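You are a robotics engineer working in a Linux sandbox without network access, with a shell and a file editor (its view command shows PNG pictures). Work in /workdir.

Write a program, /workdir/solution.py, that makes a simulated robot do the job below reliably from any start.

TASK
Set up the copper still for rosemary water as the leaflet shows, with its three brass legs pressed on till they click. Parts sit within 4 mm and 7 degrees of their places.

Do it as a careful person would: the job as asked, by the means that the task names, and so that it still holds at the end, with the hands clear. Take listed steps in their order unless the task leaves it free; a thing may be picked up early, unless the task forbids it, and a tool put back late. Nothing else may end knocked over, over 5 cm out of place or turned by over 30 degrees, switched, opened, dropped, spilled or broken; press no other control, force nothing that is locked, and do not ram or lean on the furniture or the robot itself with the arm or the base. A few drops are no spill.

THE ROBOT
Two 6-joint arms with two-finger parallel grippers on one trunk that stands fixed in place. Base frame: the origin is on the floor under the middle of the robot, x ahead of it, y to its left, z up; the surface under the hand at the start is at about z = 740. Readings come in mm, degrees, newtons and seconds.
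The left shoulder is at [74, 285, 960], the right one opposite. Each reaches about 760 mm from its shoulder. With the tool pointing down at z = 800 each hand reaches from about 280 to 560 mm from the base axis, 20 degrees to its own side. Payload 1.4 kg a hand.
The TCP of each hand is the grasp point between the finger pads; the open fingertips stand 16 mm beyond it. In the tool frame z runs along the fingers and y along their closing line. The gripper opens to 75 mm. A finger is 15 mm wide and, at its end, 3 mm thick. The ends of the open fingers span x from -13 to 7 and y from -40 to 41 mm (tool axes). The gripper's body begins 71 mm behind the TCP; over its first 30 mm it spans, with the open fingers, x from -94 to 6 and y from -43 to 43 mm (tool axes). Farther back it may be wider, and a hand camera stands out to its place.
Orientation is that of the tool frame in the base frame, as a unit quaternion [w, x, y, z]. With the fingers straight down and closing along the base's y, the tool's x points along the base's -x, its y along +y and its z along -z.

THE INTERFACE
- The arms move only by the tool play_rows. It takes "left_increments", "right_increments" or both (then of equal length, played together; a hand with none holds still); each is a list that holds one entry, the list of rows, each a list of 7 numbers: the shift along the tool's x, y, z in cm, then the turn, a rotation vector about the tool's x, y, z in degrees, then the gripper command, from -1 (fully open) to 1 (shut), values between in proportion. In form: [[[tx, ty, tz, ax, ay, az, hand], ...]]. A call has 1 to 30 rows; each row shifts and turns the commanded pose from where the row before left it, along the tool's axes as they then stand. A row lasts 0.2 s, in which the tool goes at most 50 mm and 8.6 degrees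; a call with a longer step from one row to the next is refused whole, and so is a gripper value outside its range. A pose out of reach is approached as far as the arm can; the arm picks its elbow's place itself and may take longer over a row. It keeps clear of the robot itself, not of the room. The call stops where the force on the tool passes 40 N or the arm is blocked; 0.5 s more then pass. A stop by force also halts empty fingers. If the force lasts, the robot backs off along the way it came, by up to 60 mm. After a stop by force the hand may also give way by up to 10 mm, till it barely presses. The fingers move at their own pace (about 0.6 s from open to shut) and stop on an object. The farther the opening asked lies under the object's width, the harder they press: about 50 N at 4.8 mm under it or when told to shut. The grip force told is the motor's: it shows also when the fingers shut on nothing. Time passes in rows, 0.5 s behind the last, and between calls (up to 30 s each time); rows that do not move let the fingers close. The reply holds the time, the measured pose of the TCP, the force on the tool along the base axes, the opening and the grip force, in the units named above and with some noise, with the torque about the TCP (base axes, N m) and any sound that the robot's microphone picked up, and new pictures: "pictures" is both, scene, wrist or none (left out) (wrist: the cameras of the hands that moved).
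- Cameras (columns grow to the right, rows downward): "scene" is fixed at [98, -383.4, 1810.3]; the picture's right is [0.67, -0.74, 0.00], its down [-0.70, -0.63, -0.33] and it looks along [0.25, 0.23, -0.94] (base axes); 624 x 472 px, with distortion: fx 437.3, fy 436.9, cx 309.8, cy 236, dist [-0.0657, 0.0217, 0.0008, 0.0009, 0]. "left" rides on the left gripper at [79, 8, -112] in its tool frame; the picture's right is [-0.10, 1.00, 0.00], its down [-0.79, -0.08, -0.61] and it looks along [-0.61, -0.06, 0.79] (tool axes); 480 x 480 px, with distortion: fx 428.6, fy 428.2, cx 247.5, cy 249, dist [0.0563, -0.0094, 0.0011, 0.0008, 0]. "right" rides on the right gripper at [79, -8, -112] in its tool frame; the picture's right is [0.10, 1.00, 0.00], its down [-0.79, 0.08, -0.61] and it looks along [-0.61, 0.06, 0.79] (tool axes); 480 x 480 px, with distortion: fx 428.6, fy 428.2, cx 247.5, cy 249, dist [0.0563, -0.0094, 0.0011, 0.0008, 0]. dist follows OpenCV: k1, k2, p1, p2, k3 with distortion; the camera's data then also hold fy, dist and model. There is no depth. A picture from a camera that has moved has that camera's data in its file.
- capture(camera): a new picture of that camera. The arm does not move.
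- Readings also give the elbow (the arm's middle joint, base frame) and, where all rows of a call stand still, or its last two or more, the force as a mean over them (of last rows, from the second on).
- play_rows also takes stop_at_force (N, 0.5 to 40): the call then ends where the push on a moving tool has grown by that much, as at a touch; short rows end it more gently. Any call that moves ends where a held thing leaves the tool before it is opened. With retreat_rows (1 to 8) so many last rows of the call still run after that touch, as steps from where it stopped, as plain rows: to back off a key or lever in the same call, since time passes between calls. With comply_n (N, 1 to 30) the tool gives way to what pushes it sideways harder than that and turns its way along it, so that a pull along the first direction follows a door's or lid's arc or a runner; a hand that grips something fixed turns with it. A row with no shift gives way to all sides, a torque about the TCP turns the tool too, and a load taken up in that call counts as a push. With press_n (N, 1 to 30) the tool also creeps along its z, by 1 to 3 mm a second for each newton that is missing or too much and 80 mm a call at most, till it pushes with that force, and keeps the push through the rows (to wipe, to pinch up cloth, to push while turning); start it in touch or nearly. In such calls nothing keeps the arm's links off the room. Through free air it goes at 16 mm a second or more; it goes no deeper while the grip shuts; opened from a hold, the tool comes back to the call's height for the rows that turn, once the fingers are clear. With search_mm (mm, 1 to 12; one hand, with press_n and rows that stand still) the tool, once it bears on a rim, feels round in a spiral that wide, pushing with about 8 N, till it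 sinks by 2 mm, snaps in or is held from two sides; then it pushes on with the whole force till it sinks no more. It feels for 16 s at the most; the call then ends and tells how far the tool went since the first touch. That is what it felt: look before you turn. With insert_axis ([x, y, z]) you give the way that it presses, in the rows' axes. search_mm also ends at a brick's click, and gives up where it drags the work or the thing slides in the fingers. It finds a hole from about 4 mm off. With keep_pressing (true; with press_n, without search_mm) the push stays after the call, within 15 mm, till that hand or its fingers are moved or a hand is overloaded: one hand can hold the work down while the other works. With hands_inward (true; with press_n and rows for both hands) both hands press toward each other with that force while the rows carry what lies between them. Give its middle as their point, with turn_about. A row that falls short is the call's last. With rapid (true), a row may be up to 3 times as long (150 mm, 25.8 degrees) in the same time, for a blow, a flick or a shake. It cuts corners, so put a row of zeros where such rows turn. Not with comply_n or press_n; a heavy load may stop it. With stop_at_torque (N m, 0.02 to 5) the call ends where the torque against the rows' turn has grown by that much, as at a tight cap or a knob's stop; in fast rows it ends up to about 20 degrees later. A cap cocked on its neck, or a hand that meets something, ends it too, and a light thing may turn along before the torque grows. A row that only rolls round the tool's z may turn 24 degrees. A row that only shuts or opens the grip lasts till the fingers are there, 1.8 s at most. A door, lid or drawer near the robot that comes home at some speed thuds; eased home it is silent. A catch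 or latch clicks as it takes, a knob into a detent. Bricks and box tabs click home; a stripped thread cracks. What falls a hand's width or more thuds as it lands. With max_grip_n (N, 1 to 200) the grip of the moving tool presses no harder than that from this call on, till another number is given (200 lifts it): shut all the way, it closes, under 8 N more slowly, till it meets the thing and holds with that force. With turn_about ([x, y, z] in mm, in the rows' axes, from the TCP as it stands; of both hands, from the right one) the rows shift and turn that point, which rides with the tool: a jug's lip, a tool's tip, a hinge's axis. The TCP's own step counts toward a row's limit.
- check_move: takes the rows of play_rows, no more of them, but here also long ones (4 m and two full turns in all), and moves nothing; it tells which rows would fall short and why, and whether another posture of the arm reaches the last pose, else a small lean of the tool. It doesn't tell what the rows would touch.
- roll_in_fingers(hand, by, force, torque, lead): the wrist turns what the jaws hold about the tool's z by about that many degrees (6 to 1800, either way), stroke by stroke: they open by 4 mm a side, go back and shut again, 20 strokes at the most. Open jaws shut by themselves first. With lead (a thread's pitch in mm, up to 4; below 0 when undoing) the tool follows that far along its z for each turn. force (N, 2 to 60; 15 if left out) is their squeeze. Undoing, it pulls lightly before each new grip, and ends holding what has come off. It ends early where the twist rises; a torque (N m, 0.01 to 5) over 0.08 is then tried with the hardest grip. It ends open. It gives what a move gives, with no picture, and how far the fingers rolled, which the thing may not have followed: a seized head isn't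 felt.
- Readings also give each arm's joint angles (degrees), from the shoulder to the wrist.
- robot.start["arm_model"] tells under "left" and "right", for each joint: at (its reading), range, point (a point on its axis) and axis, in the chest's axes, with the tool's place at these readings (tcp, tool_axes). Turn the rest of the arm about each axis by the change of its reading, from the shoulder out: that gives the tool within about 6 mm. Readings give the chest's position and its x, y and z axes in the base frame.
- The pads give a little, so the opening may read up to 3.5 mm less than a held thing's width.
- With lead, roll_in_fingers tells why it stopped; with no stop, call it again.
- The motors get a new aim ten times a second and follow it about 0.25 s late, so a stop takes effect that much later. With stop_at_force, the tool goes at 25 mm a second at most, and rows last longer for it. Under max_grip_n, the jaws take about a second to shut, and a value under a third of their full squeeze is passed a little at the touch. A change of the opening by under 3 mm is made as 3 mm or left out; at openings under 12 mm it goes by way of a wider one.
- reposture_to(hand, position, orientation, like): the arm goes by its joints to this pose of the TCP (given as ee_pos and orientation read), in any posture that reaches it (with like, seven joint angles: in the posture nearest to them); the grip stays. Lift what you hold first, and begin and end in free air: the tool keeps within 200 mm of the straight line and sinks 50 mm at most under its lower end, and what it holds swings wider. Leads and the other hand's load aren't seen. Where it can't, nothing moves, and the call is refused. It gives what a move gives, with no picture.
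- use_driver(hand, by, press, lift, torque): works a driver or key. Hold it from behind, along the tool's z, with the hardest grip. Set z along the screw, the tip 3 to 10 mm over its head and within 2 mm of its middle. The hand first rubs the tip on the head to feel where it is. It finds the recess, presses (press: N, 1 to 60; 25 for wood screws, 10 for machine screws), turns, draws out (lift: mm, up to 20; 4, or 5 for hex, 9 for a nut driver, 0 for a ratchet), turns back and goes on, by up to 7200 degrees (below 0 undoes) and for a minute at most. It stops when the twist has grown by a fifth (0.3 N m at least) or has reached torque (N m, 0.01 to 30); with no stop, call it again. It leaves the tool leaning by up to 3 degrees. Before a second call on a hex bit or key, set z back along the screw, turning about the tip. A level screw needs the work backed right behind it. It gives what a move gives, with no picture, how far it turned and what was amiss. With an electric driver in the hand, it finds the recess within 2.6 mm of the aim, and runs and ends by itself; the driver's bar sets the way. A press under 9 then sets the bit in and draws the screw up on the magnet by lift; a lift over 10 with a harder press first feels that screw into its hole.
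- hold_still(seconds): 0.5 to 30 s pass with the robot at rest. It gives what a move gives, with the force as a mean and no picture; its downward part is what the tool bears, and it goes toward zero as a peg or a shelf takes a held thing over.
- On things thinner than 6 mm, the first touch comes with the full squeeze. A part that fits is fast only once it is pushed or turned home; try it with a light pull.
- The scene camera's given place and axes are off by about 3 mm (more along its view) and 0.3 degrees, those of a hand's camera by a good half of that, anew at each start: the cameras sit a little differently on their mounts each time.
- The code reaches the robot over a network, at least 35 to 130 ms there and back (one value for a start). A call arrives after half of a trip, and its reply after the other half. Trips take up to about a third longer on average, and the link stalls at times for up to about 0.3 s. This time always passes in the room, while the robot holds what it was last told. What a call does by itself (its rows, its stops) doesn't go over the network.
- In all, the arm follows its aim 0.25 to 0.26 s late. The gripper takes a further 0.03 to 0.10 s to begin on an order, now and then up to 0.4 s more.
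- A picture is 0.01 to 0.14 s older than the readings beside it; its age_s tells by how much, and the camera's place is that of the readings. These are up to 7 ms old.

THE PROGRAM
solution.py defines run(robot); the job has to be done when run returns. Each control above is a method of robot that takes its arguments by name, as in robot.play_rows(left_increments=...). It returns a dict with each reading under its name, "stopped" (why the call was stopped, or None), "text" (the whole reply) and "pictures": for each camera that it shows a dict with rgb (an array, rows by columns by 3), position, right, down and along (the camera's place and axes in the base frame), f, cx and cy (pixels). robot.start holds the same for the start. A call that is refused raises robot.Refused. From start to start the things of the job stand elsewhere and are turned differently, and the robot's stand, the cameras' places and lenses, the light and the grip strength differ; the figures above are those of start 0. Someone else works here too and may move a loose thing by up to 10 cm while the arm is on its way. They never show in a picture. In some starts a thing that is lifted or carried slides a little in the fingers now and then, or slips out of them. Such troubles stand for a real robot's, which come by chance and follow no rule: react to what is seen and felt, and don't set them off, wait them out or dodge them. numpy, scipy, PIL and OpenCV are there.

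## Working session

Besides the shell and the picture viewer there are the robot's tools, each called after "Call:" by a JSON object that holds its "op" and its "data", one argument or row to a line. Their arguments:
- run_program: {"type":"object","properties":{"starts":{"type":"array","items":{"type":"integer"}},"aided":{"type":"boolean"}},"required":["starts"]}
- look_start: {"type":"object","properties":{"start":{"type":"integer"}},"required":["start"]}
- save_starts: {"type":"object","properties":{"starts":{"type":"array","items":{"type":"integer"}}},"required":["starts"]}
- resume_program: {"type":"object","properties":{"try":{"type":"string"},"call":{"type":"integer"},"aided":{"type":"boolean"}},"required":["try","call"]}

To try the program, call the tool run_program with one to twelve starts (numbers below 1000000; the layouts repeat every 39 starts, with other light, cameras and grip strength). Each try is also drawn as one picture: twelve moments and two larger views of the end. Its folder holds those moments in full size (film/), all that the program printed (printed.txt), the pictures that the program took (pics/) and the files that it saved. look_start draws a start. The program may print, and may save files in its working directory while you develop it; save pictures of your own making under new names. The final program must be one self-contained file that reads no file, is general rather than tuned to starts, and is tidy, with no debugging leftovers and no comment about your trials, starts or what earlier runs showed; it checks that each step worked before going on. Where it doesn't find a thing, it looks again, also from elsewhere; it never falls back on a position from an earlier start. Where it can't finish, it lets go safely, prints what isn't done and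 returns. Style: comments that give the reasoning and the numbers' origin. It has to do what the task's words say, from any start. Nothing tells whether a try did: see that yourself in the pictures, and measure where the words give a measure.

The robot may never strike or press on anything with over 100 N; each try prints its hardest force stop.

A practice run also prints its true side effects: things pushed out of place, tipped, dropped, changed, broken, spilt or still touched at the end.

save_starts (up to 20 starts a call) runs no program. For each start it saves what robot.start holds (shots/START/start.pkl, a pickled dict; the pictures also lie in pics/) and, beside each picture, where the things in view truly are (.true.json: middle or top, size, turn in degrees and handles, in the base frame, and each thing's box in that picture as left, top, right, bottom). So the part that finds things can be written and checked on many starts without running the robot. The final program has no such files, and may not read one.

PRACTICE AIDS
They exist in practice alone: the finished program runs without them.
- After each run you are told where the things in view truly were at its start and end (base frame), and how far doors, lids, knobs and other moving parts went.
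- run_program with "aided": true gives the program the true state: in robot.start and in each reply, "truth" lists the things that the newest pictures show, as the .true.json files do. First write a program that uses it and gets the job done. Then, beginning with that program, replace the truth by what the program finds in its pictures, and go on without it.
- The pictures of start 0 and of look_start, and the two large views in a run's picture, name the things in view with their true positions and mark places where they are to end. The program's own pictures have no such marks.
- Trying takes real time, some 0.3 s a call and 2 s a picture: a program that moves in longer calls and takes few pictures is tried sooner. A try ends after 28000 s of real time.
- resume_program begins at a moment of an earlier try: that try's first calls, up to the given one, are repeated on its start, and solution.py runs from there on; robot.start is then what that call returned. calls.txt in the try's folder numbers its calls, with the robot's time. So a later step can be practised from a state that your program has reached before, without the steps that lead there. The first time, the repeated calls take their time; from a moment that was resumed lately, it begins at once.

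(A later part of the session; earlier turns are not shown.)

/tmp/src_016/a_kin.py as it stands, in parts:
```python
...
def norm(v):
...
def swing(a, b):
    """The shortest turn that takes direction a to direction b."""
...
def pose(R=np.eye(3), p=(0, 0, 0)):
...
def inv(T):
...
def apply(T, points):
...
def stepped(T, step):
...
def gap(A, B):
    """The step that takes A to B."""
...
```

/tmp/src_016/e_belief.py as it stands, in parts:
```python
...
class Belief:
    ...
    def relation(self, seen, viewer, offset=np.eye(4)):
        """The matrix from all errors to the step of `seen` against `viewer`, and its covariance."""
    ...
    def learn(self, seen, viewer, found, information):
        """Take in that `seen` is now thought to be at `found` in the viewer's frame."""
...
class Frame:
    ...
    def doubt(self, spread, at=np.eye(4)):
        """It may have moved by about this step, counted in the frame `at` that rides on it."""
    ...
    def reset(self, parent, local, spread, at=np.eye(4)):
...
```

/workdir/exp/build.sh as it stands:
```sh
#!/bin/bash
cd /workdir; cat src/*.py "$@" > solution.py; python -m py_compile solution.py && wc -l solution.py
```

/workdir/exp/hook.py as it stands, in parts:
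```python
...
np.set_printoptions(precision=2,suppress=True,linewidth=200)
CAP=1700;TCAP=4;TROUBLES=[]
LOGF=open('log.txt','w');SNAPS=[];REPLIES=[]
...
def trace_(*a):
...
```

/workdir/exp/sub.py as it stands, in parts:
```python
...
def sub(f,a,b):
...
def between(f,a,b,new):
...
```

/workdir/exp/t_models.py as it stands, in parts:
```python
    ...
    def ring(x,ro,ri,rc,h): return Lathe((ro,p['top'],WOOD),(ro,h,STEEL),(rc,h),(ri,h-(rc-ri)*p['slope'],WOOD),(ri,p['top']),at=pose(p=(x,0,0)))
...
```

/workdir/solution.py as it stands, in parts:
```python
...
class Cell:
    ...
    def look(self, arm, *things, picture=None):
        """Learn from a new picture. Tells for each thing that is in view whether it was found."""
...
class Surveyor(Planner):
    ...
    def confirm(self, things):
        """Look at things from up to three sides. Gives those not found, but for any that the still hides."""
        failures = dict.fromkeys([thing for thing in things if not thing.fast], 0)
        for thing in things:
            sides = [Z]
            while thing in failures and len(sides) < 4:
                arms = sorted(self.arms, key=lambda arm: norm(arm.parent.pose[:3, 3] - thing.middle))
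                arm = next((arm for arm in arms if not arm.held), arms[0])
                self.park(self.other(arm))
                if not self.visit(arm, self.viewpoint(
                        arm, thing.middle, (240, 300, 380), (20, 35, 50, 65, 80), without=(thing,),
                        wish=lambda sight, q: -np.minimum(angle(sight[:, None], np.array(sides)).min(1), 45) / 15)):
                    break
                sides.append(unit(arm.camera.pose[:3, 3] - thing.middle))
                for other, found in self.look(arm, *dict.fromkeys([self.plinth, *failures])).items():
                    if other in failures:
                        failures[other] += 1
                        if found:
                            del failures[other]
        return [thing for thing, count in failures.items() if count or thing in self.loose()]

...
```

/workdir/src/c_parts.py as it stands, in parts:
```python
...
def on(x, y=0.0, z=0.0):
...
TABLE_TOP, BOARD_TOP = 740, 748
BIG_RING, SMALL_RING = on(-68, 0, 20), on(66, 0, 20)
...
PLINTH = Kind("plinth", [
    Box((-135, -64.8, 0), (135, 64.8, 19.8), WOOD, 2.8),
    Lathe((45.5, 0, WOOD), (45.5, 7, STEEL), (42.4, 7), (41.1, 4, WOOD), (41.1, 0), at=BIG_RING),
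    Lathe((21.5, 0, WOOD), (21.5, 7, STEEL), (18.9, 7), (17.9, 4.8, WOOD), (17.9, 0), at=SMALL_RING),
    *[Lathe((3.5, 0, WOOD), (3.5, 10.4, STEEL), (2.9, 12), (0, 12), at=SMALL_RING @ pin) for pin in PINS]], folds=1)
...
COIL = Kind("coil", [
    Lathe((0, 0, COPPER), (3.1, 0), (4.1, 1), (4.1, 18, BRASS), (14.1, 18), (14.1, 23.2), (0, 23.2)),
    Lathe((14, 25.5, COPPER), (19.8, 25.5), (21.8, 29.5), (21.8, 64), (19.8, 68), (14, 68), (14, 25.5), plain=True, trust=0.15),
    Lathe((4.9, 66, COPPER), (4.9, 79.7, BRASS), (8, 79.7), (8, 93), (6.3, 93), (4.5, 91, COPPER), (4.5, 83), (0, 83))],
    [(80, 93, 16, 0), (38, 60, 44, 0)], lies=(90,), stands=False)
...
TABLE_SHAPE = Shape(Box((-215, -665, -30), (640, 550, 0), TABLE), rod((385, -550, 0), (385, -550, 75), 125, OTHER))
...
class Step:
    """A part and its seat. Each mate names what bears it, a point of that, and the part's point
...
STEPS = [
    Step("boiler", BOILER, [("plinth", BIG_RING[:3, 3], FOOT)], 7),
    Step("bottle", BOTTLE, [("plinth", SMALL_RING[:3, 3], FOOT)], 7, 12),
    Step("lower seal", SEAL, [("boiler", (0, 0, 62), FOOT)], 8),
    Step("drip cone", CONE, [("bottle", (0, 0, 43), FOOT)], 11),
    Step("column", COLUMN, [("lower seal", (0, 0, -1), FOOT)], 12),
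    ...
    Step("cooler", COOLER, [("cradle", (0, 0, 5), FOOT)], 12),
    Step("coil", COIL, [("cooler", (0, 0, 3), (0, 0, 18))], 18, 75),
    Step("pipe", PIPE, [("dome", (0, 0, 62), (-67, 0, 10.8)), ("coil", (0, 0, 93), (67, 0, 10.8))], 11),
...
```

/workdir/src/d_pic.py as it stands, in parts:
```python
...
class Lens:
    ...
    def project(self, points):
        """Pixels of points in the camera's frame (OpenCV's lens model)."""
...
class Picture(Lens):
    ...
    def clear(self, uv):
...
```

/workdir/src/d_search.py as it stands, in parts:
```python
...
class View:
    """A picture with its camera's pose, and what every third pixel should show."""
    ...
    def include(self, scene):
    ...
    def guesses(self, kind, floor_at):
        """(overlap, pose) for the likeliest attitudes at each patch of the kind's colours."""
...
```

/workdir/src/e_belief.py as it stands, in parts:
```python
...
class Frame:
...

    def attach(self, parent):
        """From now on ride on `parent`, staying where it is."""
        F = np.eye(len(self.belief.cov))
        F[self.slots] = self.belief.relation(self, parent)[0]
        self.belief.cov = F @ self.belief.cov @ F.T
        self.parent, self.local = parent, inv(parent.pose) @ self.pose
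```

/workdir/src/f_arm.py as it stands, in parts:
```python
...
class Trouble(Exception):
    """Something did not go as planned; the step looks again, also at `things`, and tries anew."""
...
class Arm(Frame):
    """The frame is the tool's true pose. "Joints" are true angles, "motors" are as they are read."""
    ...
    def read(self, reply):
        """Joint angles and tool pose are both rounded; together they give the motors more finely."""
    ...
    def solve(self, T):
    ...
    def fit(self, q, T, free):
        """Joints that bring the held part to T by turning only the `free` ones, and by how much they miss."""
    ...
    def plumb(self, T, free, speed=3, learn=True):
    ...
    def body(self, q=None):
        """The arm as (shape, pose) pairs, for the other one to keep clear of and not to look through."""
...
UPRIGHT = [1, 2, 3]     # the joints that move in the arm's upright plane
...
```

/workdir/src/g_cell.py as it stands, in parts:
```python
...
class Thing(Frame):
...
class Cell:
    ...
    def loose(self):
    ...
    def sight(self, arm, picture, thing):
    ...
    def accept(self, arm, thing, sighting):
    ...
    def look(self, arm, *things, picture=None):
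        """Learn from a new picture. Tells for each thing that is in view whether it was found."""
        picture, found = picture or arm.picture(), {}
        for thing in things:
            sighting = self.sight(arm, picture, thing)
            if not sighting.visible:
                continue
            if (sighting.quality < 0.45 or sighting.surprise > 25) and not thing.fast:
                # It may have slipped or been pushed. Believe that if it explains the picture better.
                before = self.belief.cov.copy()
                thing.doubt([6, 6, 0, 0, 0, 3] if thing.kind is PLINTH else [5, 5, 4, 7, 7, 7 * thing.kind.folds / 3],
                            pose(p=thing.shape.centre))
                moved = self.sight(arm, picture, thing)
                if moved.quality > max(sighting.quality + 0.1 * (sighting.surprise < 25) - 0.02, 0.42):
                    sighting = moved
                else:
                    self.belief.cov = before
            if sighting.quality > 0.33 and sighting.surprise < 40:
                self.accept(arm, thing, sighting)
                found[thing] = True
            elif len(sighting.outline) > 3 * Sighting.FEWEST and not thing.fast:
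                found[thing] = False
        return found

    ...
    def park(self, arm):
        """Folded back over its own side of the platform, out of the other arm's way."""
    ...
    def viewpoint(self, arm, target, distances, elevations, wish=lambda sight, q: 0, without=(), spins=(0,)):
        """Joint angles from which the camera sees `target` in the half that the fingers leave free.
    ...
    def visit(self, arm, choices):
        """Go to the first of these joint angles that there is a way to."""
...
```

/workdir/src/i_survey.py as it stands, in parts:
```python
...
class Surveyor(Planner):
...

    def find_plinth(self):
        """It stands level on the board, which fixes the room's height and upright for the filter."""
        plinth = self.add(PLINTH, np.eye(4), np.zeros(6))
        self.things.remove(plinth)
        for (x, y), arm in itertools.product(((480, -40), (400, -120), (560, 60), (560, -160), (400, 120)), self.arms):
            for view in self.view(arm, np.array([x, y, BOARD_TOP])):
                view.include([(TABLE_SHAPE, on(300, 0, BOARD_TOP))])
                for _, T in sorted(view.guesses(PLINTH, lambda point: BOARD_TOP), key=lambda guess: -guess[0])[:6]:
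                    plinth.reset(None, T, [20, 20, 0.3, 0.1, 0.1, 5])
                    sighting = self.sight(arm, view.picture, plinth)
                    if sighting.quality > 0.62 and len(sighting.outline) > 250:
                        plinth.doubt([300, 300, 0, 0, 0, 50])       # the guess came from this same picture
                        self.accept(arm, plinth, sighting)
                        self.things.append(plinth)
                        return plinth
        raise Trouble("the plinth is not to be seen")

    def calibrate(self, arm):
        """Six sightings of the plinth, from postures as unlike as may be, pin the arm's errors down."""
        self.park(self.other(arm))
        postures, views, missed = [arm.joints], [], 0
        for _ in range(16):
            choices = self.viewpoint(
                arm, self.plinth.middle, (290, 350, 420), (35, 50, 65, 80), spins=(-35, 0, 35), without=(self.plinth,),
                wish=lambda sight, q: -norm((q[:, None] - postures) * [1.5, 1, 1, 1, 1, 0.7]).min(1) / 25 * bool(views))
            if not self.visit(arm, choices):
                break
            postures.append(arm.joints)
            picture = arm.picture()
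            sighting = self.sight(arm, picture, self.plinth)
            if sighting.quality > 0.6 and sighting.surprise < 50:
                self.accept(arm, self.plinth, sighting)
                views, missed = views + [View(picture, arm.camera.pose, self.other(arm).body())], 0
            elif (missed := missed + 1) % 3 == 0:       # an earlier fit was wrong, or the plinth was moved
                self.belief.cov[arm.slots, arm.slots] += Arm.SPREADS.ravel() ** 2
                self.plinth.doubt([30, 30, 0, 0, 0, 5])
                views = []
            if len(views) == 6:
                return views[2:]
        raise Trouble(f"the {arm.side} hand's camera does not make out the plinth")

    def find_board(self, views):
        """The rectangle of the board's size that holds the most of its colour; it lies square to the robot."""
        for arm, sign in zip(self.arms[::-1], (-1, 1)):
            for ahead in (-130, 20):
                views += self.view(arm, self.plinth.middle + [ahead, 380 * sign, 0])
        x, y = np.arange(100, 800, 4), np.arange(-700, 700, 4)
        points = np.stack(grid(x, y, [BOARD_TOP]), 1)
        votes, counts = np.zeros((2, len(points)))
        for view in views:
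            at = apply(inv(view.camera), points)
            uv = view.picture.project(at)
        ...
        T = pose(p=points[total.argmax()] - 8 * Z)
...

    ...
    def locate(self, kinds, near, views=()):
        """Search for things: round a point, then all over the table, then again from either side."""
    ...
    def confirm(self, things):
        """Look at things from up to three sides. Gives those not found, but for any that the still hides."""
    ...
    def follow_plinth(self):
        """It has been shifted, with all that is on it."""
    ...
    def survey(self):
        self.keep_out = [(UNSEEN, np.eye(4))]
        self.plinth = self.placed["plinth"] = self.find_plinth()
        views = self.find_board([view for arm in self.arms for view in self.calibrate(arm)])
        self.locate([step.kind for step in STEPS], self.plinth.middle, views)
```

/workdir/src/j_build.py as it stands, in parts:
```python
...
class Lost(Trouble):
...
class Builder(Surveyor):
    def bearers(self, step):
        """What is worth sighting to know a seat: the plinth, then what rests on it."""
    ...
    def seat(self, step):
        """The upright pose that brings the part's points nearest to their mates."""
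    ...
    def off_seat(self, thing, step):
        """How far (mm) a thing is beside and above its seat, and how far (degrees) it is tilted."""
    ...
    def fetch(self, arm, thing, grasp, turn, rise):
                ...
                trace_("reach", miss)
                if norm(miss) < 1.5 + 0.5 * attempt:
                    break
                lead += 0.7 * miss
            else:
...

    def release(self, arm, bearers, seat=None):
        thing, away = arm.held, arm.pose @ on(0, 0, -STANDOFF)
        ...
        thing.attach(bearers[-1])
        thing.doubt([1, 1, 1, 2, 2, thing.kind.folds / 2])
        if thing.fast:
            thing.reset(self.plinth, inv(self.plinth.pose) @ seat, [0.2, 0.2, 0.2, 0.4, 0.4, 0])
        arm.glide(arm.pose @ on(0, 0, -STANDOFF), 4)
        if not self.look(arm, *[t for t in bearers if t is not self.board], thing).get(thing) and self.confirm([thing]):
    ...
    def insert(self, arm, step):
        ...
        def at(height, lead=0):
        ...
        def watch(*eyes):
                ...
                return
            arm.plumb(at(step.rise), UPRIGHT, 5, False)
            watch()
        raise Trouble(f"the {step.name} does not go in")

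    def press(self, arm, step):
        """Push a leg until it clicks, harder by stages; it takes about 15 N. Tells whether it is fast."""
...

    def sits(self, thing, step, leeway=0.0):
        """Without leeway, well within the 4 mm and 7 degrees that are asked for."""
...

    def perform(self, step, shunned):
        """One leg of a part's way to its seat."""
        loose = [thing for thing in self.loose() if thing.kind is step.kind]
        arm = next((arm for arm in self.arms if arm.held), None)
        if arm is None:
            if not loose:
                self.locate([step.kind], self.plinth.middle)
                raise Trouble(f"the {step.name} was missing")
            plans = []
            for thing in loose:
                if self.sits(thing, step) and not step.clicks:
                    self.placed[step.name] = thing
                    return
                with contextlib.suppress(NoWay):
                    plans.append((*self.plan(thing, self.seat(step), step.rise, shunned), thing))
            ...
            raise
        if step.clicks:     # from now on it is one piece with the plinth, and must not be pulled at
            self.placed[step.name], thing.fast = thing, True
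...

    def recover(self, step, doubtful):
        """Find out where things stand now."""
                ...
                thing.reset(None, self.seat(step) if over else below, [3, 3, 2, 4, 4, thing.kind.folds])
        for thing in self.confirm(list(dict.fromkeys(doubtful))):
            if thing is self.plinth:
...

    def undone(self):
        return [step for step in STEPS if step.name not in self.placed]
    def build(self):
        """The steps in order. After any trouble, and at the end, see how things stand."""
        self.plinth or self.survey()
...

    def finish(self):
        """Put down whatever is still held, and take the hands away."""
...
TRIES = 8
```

```bash
cd /workdir && cat exp/sub.py && cat > /tmp/e.py <<'EOF'
exec(open('/workdir/exp/sub.py').read())
sub('e_belief','''    def attach(self, parent):''','''    def expect(self, T, spread):
        """Take in that it must lie within about this step of T."""
        information = np.diag(np.square(spread, dtype=float) ** -1)
        prior = np.linalg.inv(self.belief.relation(self, self.parent)[1])
        step = np.linalg.solve(information + prior, information @ gap(self.pose, T))
        self.belief.learn(self, self.parent, stepped(self.local, step), information)

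    def attach(self, parent):''')
sub('g_cell','''            if (sighting.quality < 0.45 or sighting.surprise > 25) and not thing.fast:
''','''            if (sighting.quality < 0.45 or sighting.surprise > 25) and thing in (self.plinth, *self.loose()):
''')
between('i_survey','    def find_plinth(self):','    def find_board(self','''    def find_plinth(self):
        """It stands level on the board, which fixes the room's height and upright for the filter."""
        self.things, self.plinth = [], None
        plinth = Thing(self.belief, PLINTH, np.eye(4), np.zeros(6))
        for (x, y), arm in itertools.product(((480, -40), (400, -120), (560, 60), (560, -160), (400, 120)), self.arms):
            for view in self.view(arm, np.r_[self.random.normal((x, y), 15), BOARD_TOP]):
                view.include([(TABLE_SHAPE, on(300, 0, BOARD_TOP))])
                fits = []
                for _, T in sorted(view.guesses(PLINTH, lambda point: BOARD_TOP), key=lambda guess: -guess[0])[:6]:
                    plinth.reset(None, T, [20, 20, 0.3, 0.1, 0.1, 5])
                    sighting = self.sight(arm, view.picture, plinth)
                    # With one ring alone in view, it would fit as well turned half round that ring.
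                    rings = apply(sighting.pose, np.array([BIG_RING, SMALL_RING])[:, :3, 3])
                    if sighting.quality > 0.62 and view.picture.clear(view.picture.project(rings)).all():
                        fits.append((sighting, T))
                if fits:
                    sighting, T = max(fits, key=lambda fit: fit[0].quality)
                    plinth.reset(None, T, [300, 300, 0.3, 0.1, 0.1, 50])    # the guess came from this same picture
                    self.accept(arm, plinth, sighting)
                    self.things, self.plinth, self.placed["plinth"] = [plinth], plinth, plinth
                    return
        raise Trouble("the plinth is not to be seen")

    def calibrate(self, arm):
        """Six sightings of the plinth, from postures as unlike as may be, pin the arm's errors down."""
        postures, views, missed = [arm.joints], [], 0
        for attempt in range(20):
            self.park(self.other(arm))
            choices = self.viewpoint(
                arm, self.plinth.middle, (290, 350, 420), (35, 50, 65, 80), spins=(-35, 0, 35), without=(self.plinth,),
                wish=lambda sight, q: -norm((q[:, None] - postures) * [1.5, 1, 1, 1, 1, 0.7]).min(1) / 25 * (attempt > 0))
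            if not self.visit(arm, choices):
                break
            postures.append(arm.joints)
            picture = arm.picture()
            sighting = self.sight(arm, picture, self.plinth)
            if sighting.quality > 0.6 and sighting.surprise < 50:
                self.accept(arm, self.plinth, sighting)
                views, missed = views + [View(picture, arm.camera.pose, self.other(arm).body())], 0
            elif (missed := missed + 1) % 3 == 0:       # an earlier fit was wrong, or the plinth was moved
                self.belief.cov[arm.slots, arm.slots] += Arm.SPREADS.ravel() ** 2
                self.find_plinth()
                postures, views = [arm.joints], []
            if len(views) == 6:
                return views[2:]
        raise Trouble(f"the {arm.side} hand's camera does not make out the plinth")

''')
sub('i_survey','''        self.plinth = self.placed["plinth"] = self.find_plinth()
''','''        self.find_plinth()
''')
sub('j_build','''                if norm(miss) < 1.5 + 0.5 * attempt:
                    break
                lead += 0.7 * miss''','''                if norm(miss) < 2 + 0.4 * attempt:
                    break
                lead += 0.5 * miss''')
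sub('j_build','''    def release(self, arm, bearers, seat=None):''','''    def release(self, arm, bearers):''')
sub('j_build','''        thing.doubt([1, 1, 1, 2, 2, thing.kind.folds / 2])
        if thing.fast:
            thing.reset(self.plinth, inv(self.plinth.pose) @ seat, [0.2, 0.2, 0.2, 0.4, 0.4, 0])
''','''        thing.doubt([1, 1, 1, 2, 2, thing.kind.folds / 2])
''')
sub('j_build','''            arm.plumb(at(step.rise), UPRIGHT, 5, False)
            watch()
        raise''','''            arm.plumb(at(step.rise), UPRIGHT, 5, False)
            for bearer in bearers[1:]:      # the touch may have shifted it within its play
                bearer.doubt([0.3, 0.3, 0, 0.2, 0.2, 0])
            watch()
        raise''')
between('j_build','    def sits(self','    def perform(self','''    def sits(self, thing, step):
        """At this height it can only be in its fit, which leaves it a millimetre; the rest is the sight's error."""
        beside, height, tilt = self.off_seat(thing, step)
        return beside < 5 and abs(height) < 3 and tilt < 6

    def tick_off(self, thing, step):
        """The part sits. What lies under it is built in now, and is never to be pulled at again."""
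        upright = pose(swing(thing.pose[:3, 2], Z) @ thing.pose[:3, :3], self.seat(step)[:3, 3])
        thing.attach(self.bearers(step)[-1])
        thing.expect(upright, [0.2, 0.2, 0.2, 0.3, 0.3, 999] if step.clicks else [0.6, 0.6, 1, 0.6, 0.6, 999])
        for other in self.placed.values():
            if other.kind.grips and np.all(abs(apply(inv(thing.pose), other.middle)[:2]) < thing.shape.high[:2]):
                other.fast = True
        self.placed[step.name] = thing

''')
sub('j_build','''        arm = next((arm for arm in self.arms if arm.held), None)
        if arm is None:
''','''        arm = next((arm for arm in self.arms if arm.held), None)
        for thing in loose:
            if thing.parent is not arm or arm is None:
                if self.sits(thing, step) and not step.clicks:
                    return self.tick_off(thing, step)
        if arm is None:
''')
sub('j_build','''                if self.sits(thing, step) and not step.clicks:
                    self.placed[step.name] = thing
                    return
                with''','''                with''')
sub('j_build','''            if thing.parent is not arm or arm is None:
                if self.sits(thing, step) and not step.clicks:
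                    return self.tick_off(thing, step)
''','''            if thing.parent not in self.arms and self.sits(thing, step) and not step.clicks:
                return self.tick_off(thing, step)
''')
between('j_build','''        if step.clicks:     # from now on''','''    def recover(self''','''        if step.clicks:     # it is one piece with the plinth now, whatever happens next
            thing.fast, self.placed[step.name] = True, thing
        self.release(arm, self.bearers(step))
        trace_("released", step.name, self.off_seat(thing, step))
        if not (thing.fast or self.sits(thing, step)):
            raise Lost(thing)
        self.tick_off(thing, step)

''')
between('j_build','''        for thing in self.confirm(list(dict.fromkeys(doubtful))):''','''    def undone(self''','''        # A placed part that is in doubt counts as loose, until it is seen to sit.
        self.placed = {name: thing for name, thing in self.placed.items()
                       if thing.fast or thing is self.plinth or thing not in doubtful}
        for thing in self.confirm(list(dict.fromkeys(doubtful))):
            if thing is self.plinth:
                self.follow_plinth()
            else:
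                self.things.remove(thing)
                lost.append(thing)
        self.vouched = doubtful
        if lost and not any(arm.held for arm in self.arms):
            self.locate([thing.kind for thing in lost], lost[0].middle)

''')
between('j_build','''        """The steps in order.''','''    def finish(self''','''        """The steps in order; after any trouble, see how things stand and go on from there."""
        self.plinth or self.survey()
        self.vouched, shunned, tries = [], {step: [] for step in STEPS}, dict.fromkeys(STEPS, 0)
        while self.undone() and tries[step := self.undone()[0]] < TRIES:
            tries[step] += 1
            try:
                self.perform(step, shunned[step])
            except Trouble as trouble:
                trace_("TROUBLE", trouble)
                with contextlib.suppress(Trouble):
                    self.recover(step, trouble.things)

''')
sub('c_parts','''Step("coil", COIL, [("cooler", (0, 0, 3), (0, 0, 18))], 18, 75)''','''Step("coil", COIL, [("cooler", (0, 0, 4), (0, 0, 18))], 18, 75)''')
EOF
python /tmp/e.py && grep -n "return \[thing for thing, count" src/i_survey.py && sed -n '/def confirm/,/def follow_plinth/p' src/i_survey.py | head -3; cat src/d_search.py | head -120
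```

```text
def _path(f): return '/workdir/'+f if '/' in f else '/workdir/src/%s.py'%f
def sub(f,a,b):
    f=_path(f);s=open(f).read();assert s.count(a)==1,(f,a,s.count(a));open(f,'w').write(s.replace(a,b))
def between(f,a,b,new):
    f=_path(f);s=open(f).read();assert s.count(a)==1,(f,a,s.count(a));i=s.index(a);j=s.index(b,i) if b else len(s);open(f,'w').write(s[:i]+new+s[j:])
174:        return [thing for thing, count in failures.items() if count or thing in self.loose()]
    def confirm(self, things):
        """Look at things from up to three sides. Gives those not found, but for any that the still hides."""
        failures = dict.fromkeys([thing for thing in things if not thing.fast], 0)


# ----------------------------------------------------------------------------------------------
# Searching: colour tells where a thing may be and how it may lie, then its edges decide.
# ----------------------------------------------------------------------------------------------
class View:
    """A picture with its camera's pose, and what every third pixel should show."""
    UV = np.stack(grid(np.arange(1.0, 480, 3), np.arange(1.0, 480, 3))[::-1], 1)
    SIDE = 160

    def __init__(self, picture, camera, scene):
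        self.picture, self.camera, self.others = picture, camera, []
        self.rays, self.open = picture.rays(self.UV), picture.clear(self.UV)
        self.distance, self.material = np.full(len(self.UV), np.inf), np.full(len(self.UV), OTHER)
        self.likeness = likeness_table()[:, picture.bin[1::3, 1::3].ravel()]
        self.include(scene)

    def include(self, scene):
        scene = [(shape, inv(self.camera) @ T) for shape, T in scene]
        distance, material, _ = trace(scene, self.rays)
        self.material = np.where(distance < self.distance, material, self.material)
        self.distance, self.others = np.minimum(distance, self.distance), self.others + scene

    def evidence(self):
        """For each material and pixel, by how much it fits better than the floor that should be there."""
        floor = self.likeness[self.material, np.arange(len(self.UV))]
        floor = np.where(self.material <= TABLE, self.likeness[:WOOD].max(0), floor)
        return ((self.likeness - floor) * (self.open & (self.material <= WOOD))).reshape(-1, self.SIDE, self.SIDE)

    def shows(self, points):
        """Whether a small thing at each point would be in plain view."""
        at = apply(inv(self.camera), points)
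        uv = self.picture.project(at)
        u, v = np.clip(uv // 3, 0, self.SIDE - 1).astype(int).T
        free = self.picture.clear(uv[:, None] + 20 * direction(np.arange(0, 360, 60))[:, :2]).all(1)
        return free & (at[:, 2] > 50) & (norm(at) < np.minimum(self.distance[v * self.SIDE + u] + 20, 540))

    def resting(self, kind, R, uv, floor_at):
        """The pose in which a thing, turned by R, rests with its middle at a pixel."""
        eye, ray = self.camera[:3, 3], self.camera[:3, :3] @ self.picture.rays(np.asarray(uv, float))
        middle, height = eye + ray * (BOARD_TOP - eye[2]) / ray[2], R[2] @ kind.shape.centre - kind.lowest(R)
        for _ in range(2):
            middle = eye + ray * (floor_at(middle) + height - eye[2]) / ray[2]
        return pose(R, middle - R @ kind.shape.centre)

    def guesses(self, kind, floor_at):
        """(overlap, pose) for the likeliest attitudes at each patch of the kind's colours."""
        evidence, shape, attitudes = self.evidence(), kind.shape, kind.attitudes()
        own = [m for m in {*shape.material, *(hull.material for hull in shape.hulls)} if m < MIRROR]
        patches = np.maximum(evidence[own].max(0), 0)
        if np.sum(patches > 0.5) < 12:
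            return
        scale = self.picture.focal[0] / 3 * shape.radius        # coarse pixels, times the distance
        smooth = cv2.GaussianBlur(patches ** 2, (0, 0), 0.4 * scale / np.median(self.distance[patches.ravel() > 0.5]))
        peaks = np.flatnonzero((smooth == cv2.dilate(smooth, np.ones((9, 9)))) & (smooth > 0.05))
        for peak in peaks[np.argsort(-smooth.ravel()[peaks])[:5]]:
            if (self.camera[2, :3] @ self.rays[peak]) > -0.25:
                continue
            found = []
            for R in attitudes:
                T = inv(self.camera) @ self.resting(kind, R, self.UV[peak], floor_at)
                radius = scale / apply(T, shape.centre)[2]
                around = np.stack(grid(*[np.unique(np.linspace(-1.2, 1.2, 25) * radius // 1)] * 2), 1)
                shifts = np.stack(grid(*[np.unique(np.linspace(-0.6, 0.6, 13) * radius // 1)] * 2), 1)
                around = around[norm(around) < 1.2 * radius]
                distance, material, _ = trace([(shape, T)], self.picture.rays(self.UV[peak] + 3 * around))
                inside = distance < np.inf
                u, v = np.clip(self.UV[peak] // 3 + around[:, None] + shifts, 0, self.SIDE - 1).astype(int).T
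                gain = evidence[material[inside], v[:, inside], u[:, inside]].sum(1)
                gain = (gain - 0.6 * patches[v[:, ~inside], u[:, ~inside]].sum(1)) / max(inside.sum(), 1)
                found.append((gain.max(), R, self.UV[peak] + 3 * shifts[gain.argmax()]))
            # Upright is the likeliest by far, and is tried in any case.
            best = sorted(range(len(found)), key=lambda i: -found[i][0] - (i == 0 and not kind.folds))[:4]
            for gain, R, uv in (found[i] for i in best if found[i][0] > 0.08):
                yield gain, self.resting(kind, R, uv, floor_at)


def rest_covariance(kind, T):
    """Of a pose that rests on the floor, or with one side on the board's edge (by up to 17 degrees)."""
    reach = 0.1 * kind.shape.radius
    A = adjoint(pose(T[:3, :3].T, kind.shape.centre)) * [reach, reach, 2.5, 7, 7, 7]
    return A @ A.T


def agree(views, kind, T, others=(), cov=None):
    """Fit a pose to all views that show it. Gives the mean quality, and the pose."""
    A = adjoint(pose(p=kind.shape.centre)) * [1.5, 1.5, 1.5, 0.3, 0.3, 0.3]        # each camera's own error
    qualities, weights, noise, cov = [0], [12], A @ A.T, rest_covariance(kind, T) if cov is None else cov
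    for view in views:
        middle = apply(inv(view.camera) @ T, kind.shape.centre)
        if middle[2] + kind.shape.radius < 100 or norm(middle[:2]) > 0.8 * middle[2] + kind.shape.radius:
            continue
        seen = Sighting(view.picture, kind.shape, inv(view.camera) @ T, cov + noise,
                        view.others + [(shape, inv(view.camera) @ U) for shape, U in others])
        if seen.visible:
            qualities.append(seen.quality)
            weights.append(len(seen.outline))
        if seen.quality > 0.3:
            T = stepped(T, cov @ np.linalg.solve(cov + noise, seen.step))
            H = np.linalg.solve(np.eye(6) + seen.information @ noise, seen.information)
            cov = np.linalg.inv(np.linalg.inv(cov) + H)
    # A bowl looks much alike from all sides, so tilts at which it could not rest count against a fit.
    askew = abs(angle(T[:3, 2], Z) - np.array([0, *kind.lies])).min()
    return np.average(qualities, weights=weights) * np.interp(askew, (5, 18, 35), (1, 0.95, 0.75)), T


def search(views, kind, floor_at):
    """(quality, pose) of the few places where a thing of this kind fits best."""
    guesses = sorted(((gain, view, T) for view in views for gain, T in view.guesses(kind, floor_at)),
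                     key=lambda guess: -guess[0])
    fits = [(*agree([view], kind, T), view) for _, view, T in guesses[:24]]
    found = []
    for quality, T, first in sorted(fits, key=lambda fit: -fit[0]):
        alike = [norm(apply(T, kind.shape.centre) - apply(U, kind.shape.centre)) < 10
                 and angle(T[:3, 2], U[:3, 2]) < 25 for _, U in found]
        if quality > 0.2 and len(found) < 5 and not any(alike):
            found.append(agree([first] + [v for v in views if v is not first], kind, T))
    return found
```

```bash
cd /workdir && cat > /tmp/e.py <<'EOF'
exec(open('/workdir/exp/sub.py').read())
sub('i_survey','''        return [thing for thing, count in failures.items() if count or thing in self.loose()]''','''        return missing''')
sub('i_survey','''        """Look at things from up to three sides. Gives those not found, but for any that the still hides."""
        failures = dict.fromkeys([thing for thing in things if not thing.fast], 0)''','''        """Look at things from up to three sides. Gives those that were not found."""
        missing = [thing for thing in things if not thing.fast]''')
sub('i_survey','''while thing in failures and''','''while thing in missing and''')
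between('i_survey','''                for other, found in self.look(arm, *dict.fromkeys([self.plinth, *failures])).items():''','''        return missing''','''                found = self.look(arm, *dict.fromkeys([self.plinth, *missing]))
                missing = [other for other in missing if not found.get(other)]
''')
sub('exp/hook.py','CAP=1700;TCAP=4','CAP=2100;TCAP=7')
EOF
python /tmp/e.py && exp/build.sh exp/hook.py && python -m pyflakes solution.py 2>/dev/null | head
```

```text
2201 solution.py
```

Call:
{"op": "run_program", "data": {
  "starts": [3,7,14,23,30,35],
  "aided": true
}}

```text
start 3: the program ran to its end; ended at 2074 s after 1035 calls; force stops 0; side effects: none; picture: runs/020_start3/film.png
truly, at the start (base frame, mm): still plinth middle [393.0, -140.0, 764.0], turned -90.0 degrees; copper boiler middle [453.0, 82.0, 783.0], turned -90.0 degrees; red seal middle [338.0, 85.0, 753.0], turned -90.0 degrees; copper column middle [598.0, 183.0, 765.0], turned -89.0 degrees; herb basket middle [255.0, 111.0, 780.0], turned -23.0 degrees; red seal middle [305.0, 278.0, 750.0], turned 3.0 degrees; copper dome middle [389.0, 190.0, 779.0], turned -63.0 degrees; blue bottle middle [206.0, -144.0, 775.0], turned 126.0 degrees; drip cone middle [279.0, -409.0, 764.0], turned 44.0 degrees; cooler cradle middle [430.0, -362.0, 756.0], turned -2.0 degrees; copper cooler middle [419.0, -482.0, 778.0], turned 28.0 degrees; copper coil middle [299.0, -548.0, 787.0], turned 26.0 degrees; arched pipe middle [253.0, -140.0, 785.0], turned -90.0 degrees; dial thermometer middle [487.0, -571.0, 755.0], turned -4.0 degrees; brass leg middle [333.0, -330.0, 798.0], turned -90.0 degrees; brass leg middle [333.0, -376.0, 798.0], turned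 -90.0 degrees
truly, at the end (base frame, mm): still plinth middle [393.0, -140.0, 764.0], turned -90.0 degrees; copper boiler middle [392.0, -72.0, 803.0], turned -100.0 degrees; red seal middle [392.0, -72.0, 835.0], turned -95.0 degrees; copper column middle [392.0, -73.0, 860.0], turned 177.0 degrees; red seal middle [392.0, -73.0, 888.0], turned -85.0 degrees; copper dome middle [392.0, -74.0, 913.0], turned -91.0 degrees; blue bottle middle [394.0, -206.0, 795.0], turned 144.0 degrees; cooler cradle middle [399.0, -202.0, 869.0], turned 30.0 degrees; copper cooler middle [392.0, -206.0, 895.0], turned 74.0 degrees; copper coil middle [393.0, -207.0, 898.0], turned 88.0 degrees; arched pipe middle [393.0, -140.0, 967.0], turned -89.0 degrees; dial thermometer middle [393.0, -140.0, 1002.0], turned 61.0 degrees; brass leg middle [353.0, -183.0, 819.0], turned -73.0 degrees; brass leg middle [393.0, -252.0, 819.0], turned -60.0 degrees; brass leg middle [433.0, -183.0, 819.0], turned -56.0 degrees; still kit board middle [358.0, -140.0, 754.0], turned -90.0 degrees
undone: []

start 7: the program ran to its end; ended at 2229 s after 1129 calls; force stops 0; side effects: none; picture: runs/020_start7/film.png
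truly, at the start (base frame, mm): still plinth middle [493.0, -140.0, 764.0], turned -90.0 degrees; copper boiler middle [553.0, 82.0, 783.0], turned -90.0 degrees; red seal middle [454.0, 120.0, 753.0], turned -94.0 degrees; copper column middle [700.0, 175.0, 765.0], turned -90.0 degrees; herb basket middle [346.0, 92.0, 780.0], turned -90.0 degrees; red seal middle [336.0, 177.0, 753.0], turned -169.0 degrees; copper dome middle [490.0, 352.0, 764.0], turned -109.0 degrees; blue bottle middle [360.0, -358.0, 775.0], turned -146.0 degrees; cooler cradle middle [550.0, -372.0, 756.0], turned -90.0 degrees; copper cooler middle [460.0, -550.0, 776.0], turned -52.0 degrees; arched pipe middle [353.0, -140.0, 785.0], turned -90.0 degrees; dial thermometer middle [300.0, -414.0, 763.0], turned 0.0 degrees; brass leg middle [433.0, -330.0, 798.0], turned -90.0 degrees; brass leg middle [433.0, -376.0, 798.0], turned -90.0 degrees; brass leg middle [433.0, -422.0, 798.0], turned -90.0 degrees; still kit board middle [458.0, -140.0, 754.0], turned -90.0 degrees
truly, at the end (base frame, mm): still plinth middle [493.0, -140.0, 764.0], turned -90.0 degrees; copper boiler middle [494.0, -72.0, 803.0], turned -105.0 degrees; red seal middle [495.0, -71.0, 888.0], turned -98.0 degrees; copper column middle [495.0, -72.0, 860.0], turned -80.0 degrees; red seal middle [494.0, -72.0, 835.0], turned 155.0 degrees; copper dome middle [495.0, -72.0, 913.0], turned -20.0 degrees; blue bottle middle [492.0, -206.0, 795.0], turned -114.0 degrees; cooler cradle middle [494.0, -213.0, 869.0], turned -90.0 degrees; copper cooler middle [493.0, -205.0, 895.0], turned 7.0 degrees; copper coil middle [494.0, -205.0, 898.0], turned 136.0 degrees; arched pipe middle [494.0, -138.0, 967.0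], turned -90.0 degrees; dial thermometer middle [495.0, -139.0, 1002.0], turned 78.0 degrees; brass leg middle [493.0, -252.0, 819.0], turned -78.0 degrees; still kit board middle [458.0, -140.0, 754.0], turned -90.0 degrees
undone: []

start 14: the program ran to its end; ended at 2198 s after 1167 calls; force stops 0; side effects: none; picture: runs/020_start14/film.png
truly, at the start (base frame, mm): still plinth middle [493.0, -90.0, 764.0], turned -90.0 degrees; copper boiler middle [553.0, 132.0, 783.0], turned -90.0 degrees; red seal middle [438.0, 135.0, 753.0], turned -90.0 degrees; copper column middle [562.0, 292.0, 779.0], turned -103.0 degrees; herb basket middle [357.0, 160.0, 780.0], turned 8.0 degrees; red seal middle [324.0, 244.0, 753.0], turned -54.0 degrees; copper dome middle [453.0, 402.0, 764.0], turned 9.0 degrees; blue bottle middle [259.0, -319.0, 757.0], turned 90.0 degrees; drip cone middle [387.0, -364.0, 764.0], turned -72.0 degrees; cooler cradle middle [525.0, -316.0, 756.0], turned -42.0 degrees; copper cooler middle [380.0, -519.0, 774.0], turned -80.0 degrees; copper coil middle [614.0, -468.0, 795.0], turned 173.0 degrees; arched pipe middle [353.0, -90.0, 785.0], turned -90.0 degrees; dial thermometer middle [466.0, -516.0, 755.0], turned -143.0 degrees; brass leg middle [433.0, -280.0, 798.0], turned -90.0 degrees; brass leg middle [433.0, -326.0, 798.0], turned -90.0 degrees
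truly, at the end (base frame, mm): still plinth middle [493.0, -90.0, 764.0], turned -90.0 degrees; copper boiler middle [493.0, -22.0, 803.0], turned -107.0 degrees; red seal middle [492.0, -22.0, 835.0], turned -101.0 degrees; copper column middle [493.0, -22.0, 860.0], turned -124.0 degrees; red seal middle [492.0, -22.0, 888.0], turned -90.0 degrees; copper dome middle [493.0, -22.0, 913.0], turned -93.0 degrees; cooler cradle middle [499.0, -152.0, 869.0], turned 30.0 degrees; copper cooler middle [493.0, -155.0, 895.0], turned -29.0 degrees; copper coil middle [494.0, -155.0, 898.0], turned -164.0 degrees; arched pipe middle [494.0, -89.0, 967.0], turned -89.0 degrees; dial thermometer middle [494.0, -88.0, 1002.0], turned -80.0 degrees; brass leg middle [493.0, -202.0, 819.0], turned -76.0 degrees; brass leg middle [453.0, -133.0, 819.0], turned -64.0 degrees
undone: []

start 23: the program ran to its end; ended at 1928 s after 1024 calls; force stops 0; side effects: none; picture: runs/020_start23/film.png
truly, at the start (base frame, mm): still plinth middle [443.0, 10.0, 764.0], turned -90.0 degrees; copper boiler middle [503.0, 232.0, 783.0], turned -90.0 degrees; red seal middle [388.0, 235.0, 753.0], turned -90.0 degrees; copper column middle [338.0, 439.0, 771.0], turned 8.0 degrees; herb basket middle [296.0, 242.0, 780.0], turned -90.0 degrees; red seal middle [283.0, 323.0, 753.0], turned 116.0 degrees; copper dome middle [421.0, 394.0, 779.0], turned 66.0 degrees; blue bottle middle [250.0, 29.0, 775.0], turned 85.0 degrees; drip cone middle [358.0, -389.0, 764.0], turned 87.0 degrees; cooler cradle middle [483.0, -231.0, 756.0], turned 53.0 degrees; copper cooler middle [580.0, -408.0, 775.0], turned 39.0 degrees; copper coil middle [462.0, -373.0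, 769.0], turned 157.0 degrees; arched pipe middle [303.0, 10.0, 785.0], turned -90.0 degrees; dial thermometer middle [244.0, -381.0, 755.0], turned 148.0 degrees; brass leg middle [383.0, -180.0, 798.0], turned -90.0 degrees; brass leg middle [383.0, -226.0, 798.0], turned -90.0 degrees
truly, at the end (base frame, mm): still plinth middle [443.0, 10.0, 764.0], turned -90.0 degrees; copper boiler middle [444.0, 77.0, 803.0], turned -114.0 degrees; red seal middle [444.0, 77.0, 835.0], turned -115.0 degrees; copper column middle [444.0, 77.0, 860.0], turned -54.0 degrees; red seal middle [444.0, 77.0, 888.0], turned 138.0 degrees; copper dome middle [444.0, 76.0, 913.0], turned 22.0 degrees; blue bottle middle [443.0, -56.0, 795.0], turned 61.0 degrees; cooler cradle middle [449.0, -52.0, 869.0], turned 30.0 degrees; copper cooler middle [442.0, -55.0, 895.0], turned 86.0 degrees; copper coil middle [442.0, -56.0, 898.0], turned -170.0 degrees; arched pipe middle [443.0, 10.0, 967.0], turned -91.0 degrees; dial thermometer middle [442.0, 10.0, 1002.0], turned -68.0 degrees; brass leg middle [403.0, -33.0, 819.0], turned -70.0 degrees; brass leg middle [443.0, -102.0, 819.0], turned -75.0 degrees
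undone: []

start 30: the program ran to its end; ended at 2961 s after 1715 calls; force stops 0; side effects: none; picture: runs/020_start30/film.png
truly, at the start (base frame, mm): still plinth middle [551.0, -28.0, 764.0], turned 87.0 degrees; copper boiler middle [553.0, 182.0, 783.0], turned -90.0 degrees; red seal middle [449.0, 204.0, 753.0], turned -116.0 degrees; copper column middle [694.0, 303.0, 765.0], turned 90.0 degrees; herb basket middle [346.0, 192.0, 780.0], turned -90.0 degrees; red seal middle [336.0, 350.0, 753.0], turned 24.0 degrees; copper dome middle [478.0, 321.0, 779.0], turned 41.0 degrees; blue bottle middle [329.0, -147.0, 775.0], turned -95.0 degrees; drip cone middle [393.0, -368.0, 764.0], turned -69.0 degrees; cooler cradle middle [559.0, -283.0, 756.0], turned 89.0 degrees; copper cooler middle [458.0, -463.0, 774.0], turned -8.0 degrees; copper coil middle [300.0, -369.0, 795.0], turned -92.0 degrees; arched pipe middle [353.0, -40.0, 785.0], turned -90.0 degrees; dial thermometer middle [578.0, -470.0, 755.0], turned 50.0 degrees; brass leg middle [433.0, -230.0, 798.0], turned -90.0 degrees; brass leg middle [433.0, -276.0, 798.0], turned -90.0 degrees
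truly, at the end (base frame, mm): still plinth middle [552.0, -28.0, 764.0], turned 87.0 degrees; copper boiler middle [549.0, -96.0, 803.0], turned -125.0 degrees; red seal middle [549.0, -97.0, 835.0], turned -147.0 degrees; copper column middle [550.0, -96.0, 860.0], turned 95.0 degrees; red seal middle [550.0, -96.0, 888.0], turned 13.0 degrees; copper dome middle [550.0, -96.0, 913.0], turned 5.0 degrees; blue bottle middle [555.0, 38.0, 795.0], turned -65.0 degrees; drip cone middle [556.0, 38.0, 827.0], turned -23.0 degrees; cooler cradle middle [556.0, 46.0, 869.0], turned 87.0 degrees; copper cooler middle [556.0, 39.0, 895.0], turned 31.0 degrees; copper coil middle [557.0, 38.0, 898.0], turned -52.0 degrees; arched pipe middle [553.0, -28.0, 967.0], turned -93.0 degrees; dial thermometer middle [554.0, -28.0, 1002.0], turned 88.0 degrees; brass leg middle [558.0, 84.0, 819.0], turned -61.0 degrees; brass leg middle [514.0, 17.0, 819.0], turned -75.0 degrees; brass leg middle [594.0, 13.0, 819.0], turned -14.0 degrees
[307] lower seal the dome is not where it was
[984] leg 3 the leg 3 does not go in
[1175] leg 3 the leg 3 does not go in
[1338] leg 3 the leg 3 does not go in
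[1349] leg 3 the leg 3 cannot be seated as it is held
[1601] coil the coil is not where it was
[1655] thermometer the thermometer lies otherwise than it seemed
undone: []

start 35: the program ran to its end; ended at 2063 s after 1083 calls; force stops 0; side effects: none; picture: runs/020_start35/film.png
truly, at the start (base frame, mm): still plinth middle [435.0, 70.0, 764.0], turned -86.0 degrees; copper boiler middle [453.0, 282.0, 783.0], turned -90.0 degrees; red seal middle [338.0, 285.0, 753.0], turned -90.0 degrees; copper column middle [310.0, 484.0, 771.0], turned 43.0 degrees; herb basket middle [264.0, 324.0, 780.0], turned -47.0 degrees; red seal middle [268.0, 395.0, 753.0], turned -90.0 degrees; copper dome middle [419.0, 479.0, 775.0], turned 108.0 degrees; blue bottle middle [206.0, -6.0, 775.0], turned 143.0 degrees; drip cone middle [302.0, -220.0, 759.0], turned 136.0 degrees; cooler cradle middle [450.0, -172.0, 756.0], turned -90.0 degrees; copper cooler middle [500.0, -372.0, 770.0], turned 179.0 degrees; copper coil middle [301.0, -293.0, 769.0], turned 172.0 degrees; arched pipe middle [253.0, 60.0, 785.0], turned -90.0 degrees; dial thermometer middle [422.0, -340.0, 753.0], turned -24.0 degrees; brass leg middle [333.0, -130.0, 798.0], turned -90.0 degrees; brass leg middle [333.0, -176.0, 798.0], turned -90.0 degrees
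truly, at the end (base frame, mm): still plinth middle [435.0, 70.0, 764.0], turned -86.0 degrees; copper boiler middle [429.0, 138.0, 803.0], turned -119.0 degrees; red seal middle [429.0, 138.0, 835.0], turned -106.0 degrees; copper column middle [429.0, 137.0, 860.0], turned -29.0 degrees; red seal middle [429.0, 137.0, 888.0], turned 177.0 degrees; copper dome middle [429.0, 137.0, 913.0], turned 50.0 degrees; blue bottle middle [440.0, 5.0, 795.0], turned -82.0 degrees; cooler cradle middle [440.0, -2.0, 869.0], turned -86.0 degrees; copper cooler middle [439.0, 5.0, 895.0], turned -122.0 degrees; copper coil middle [440.0, 5.0, 898.0], turned 169.0 degrees; arched pipe middle [434.0, 71.0, 967.0], turned -85.0 degrees; dial thermometer middle [434.0, 71.0, 1002.0], turned -80.0 degrees; brass leg middle [444.0, -41.0, 819.0], turned -77.0 degrees; brass leg middle [399.0, 24.0, 819.0], turned -61.0 degrees
[281] bottle the bottle lies otherwise than it seemed
[1032] thermometer the thermometer lies otherwise than it seemed
undone: []
```

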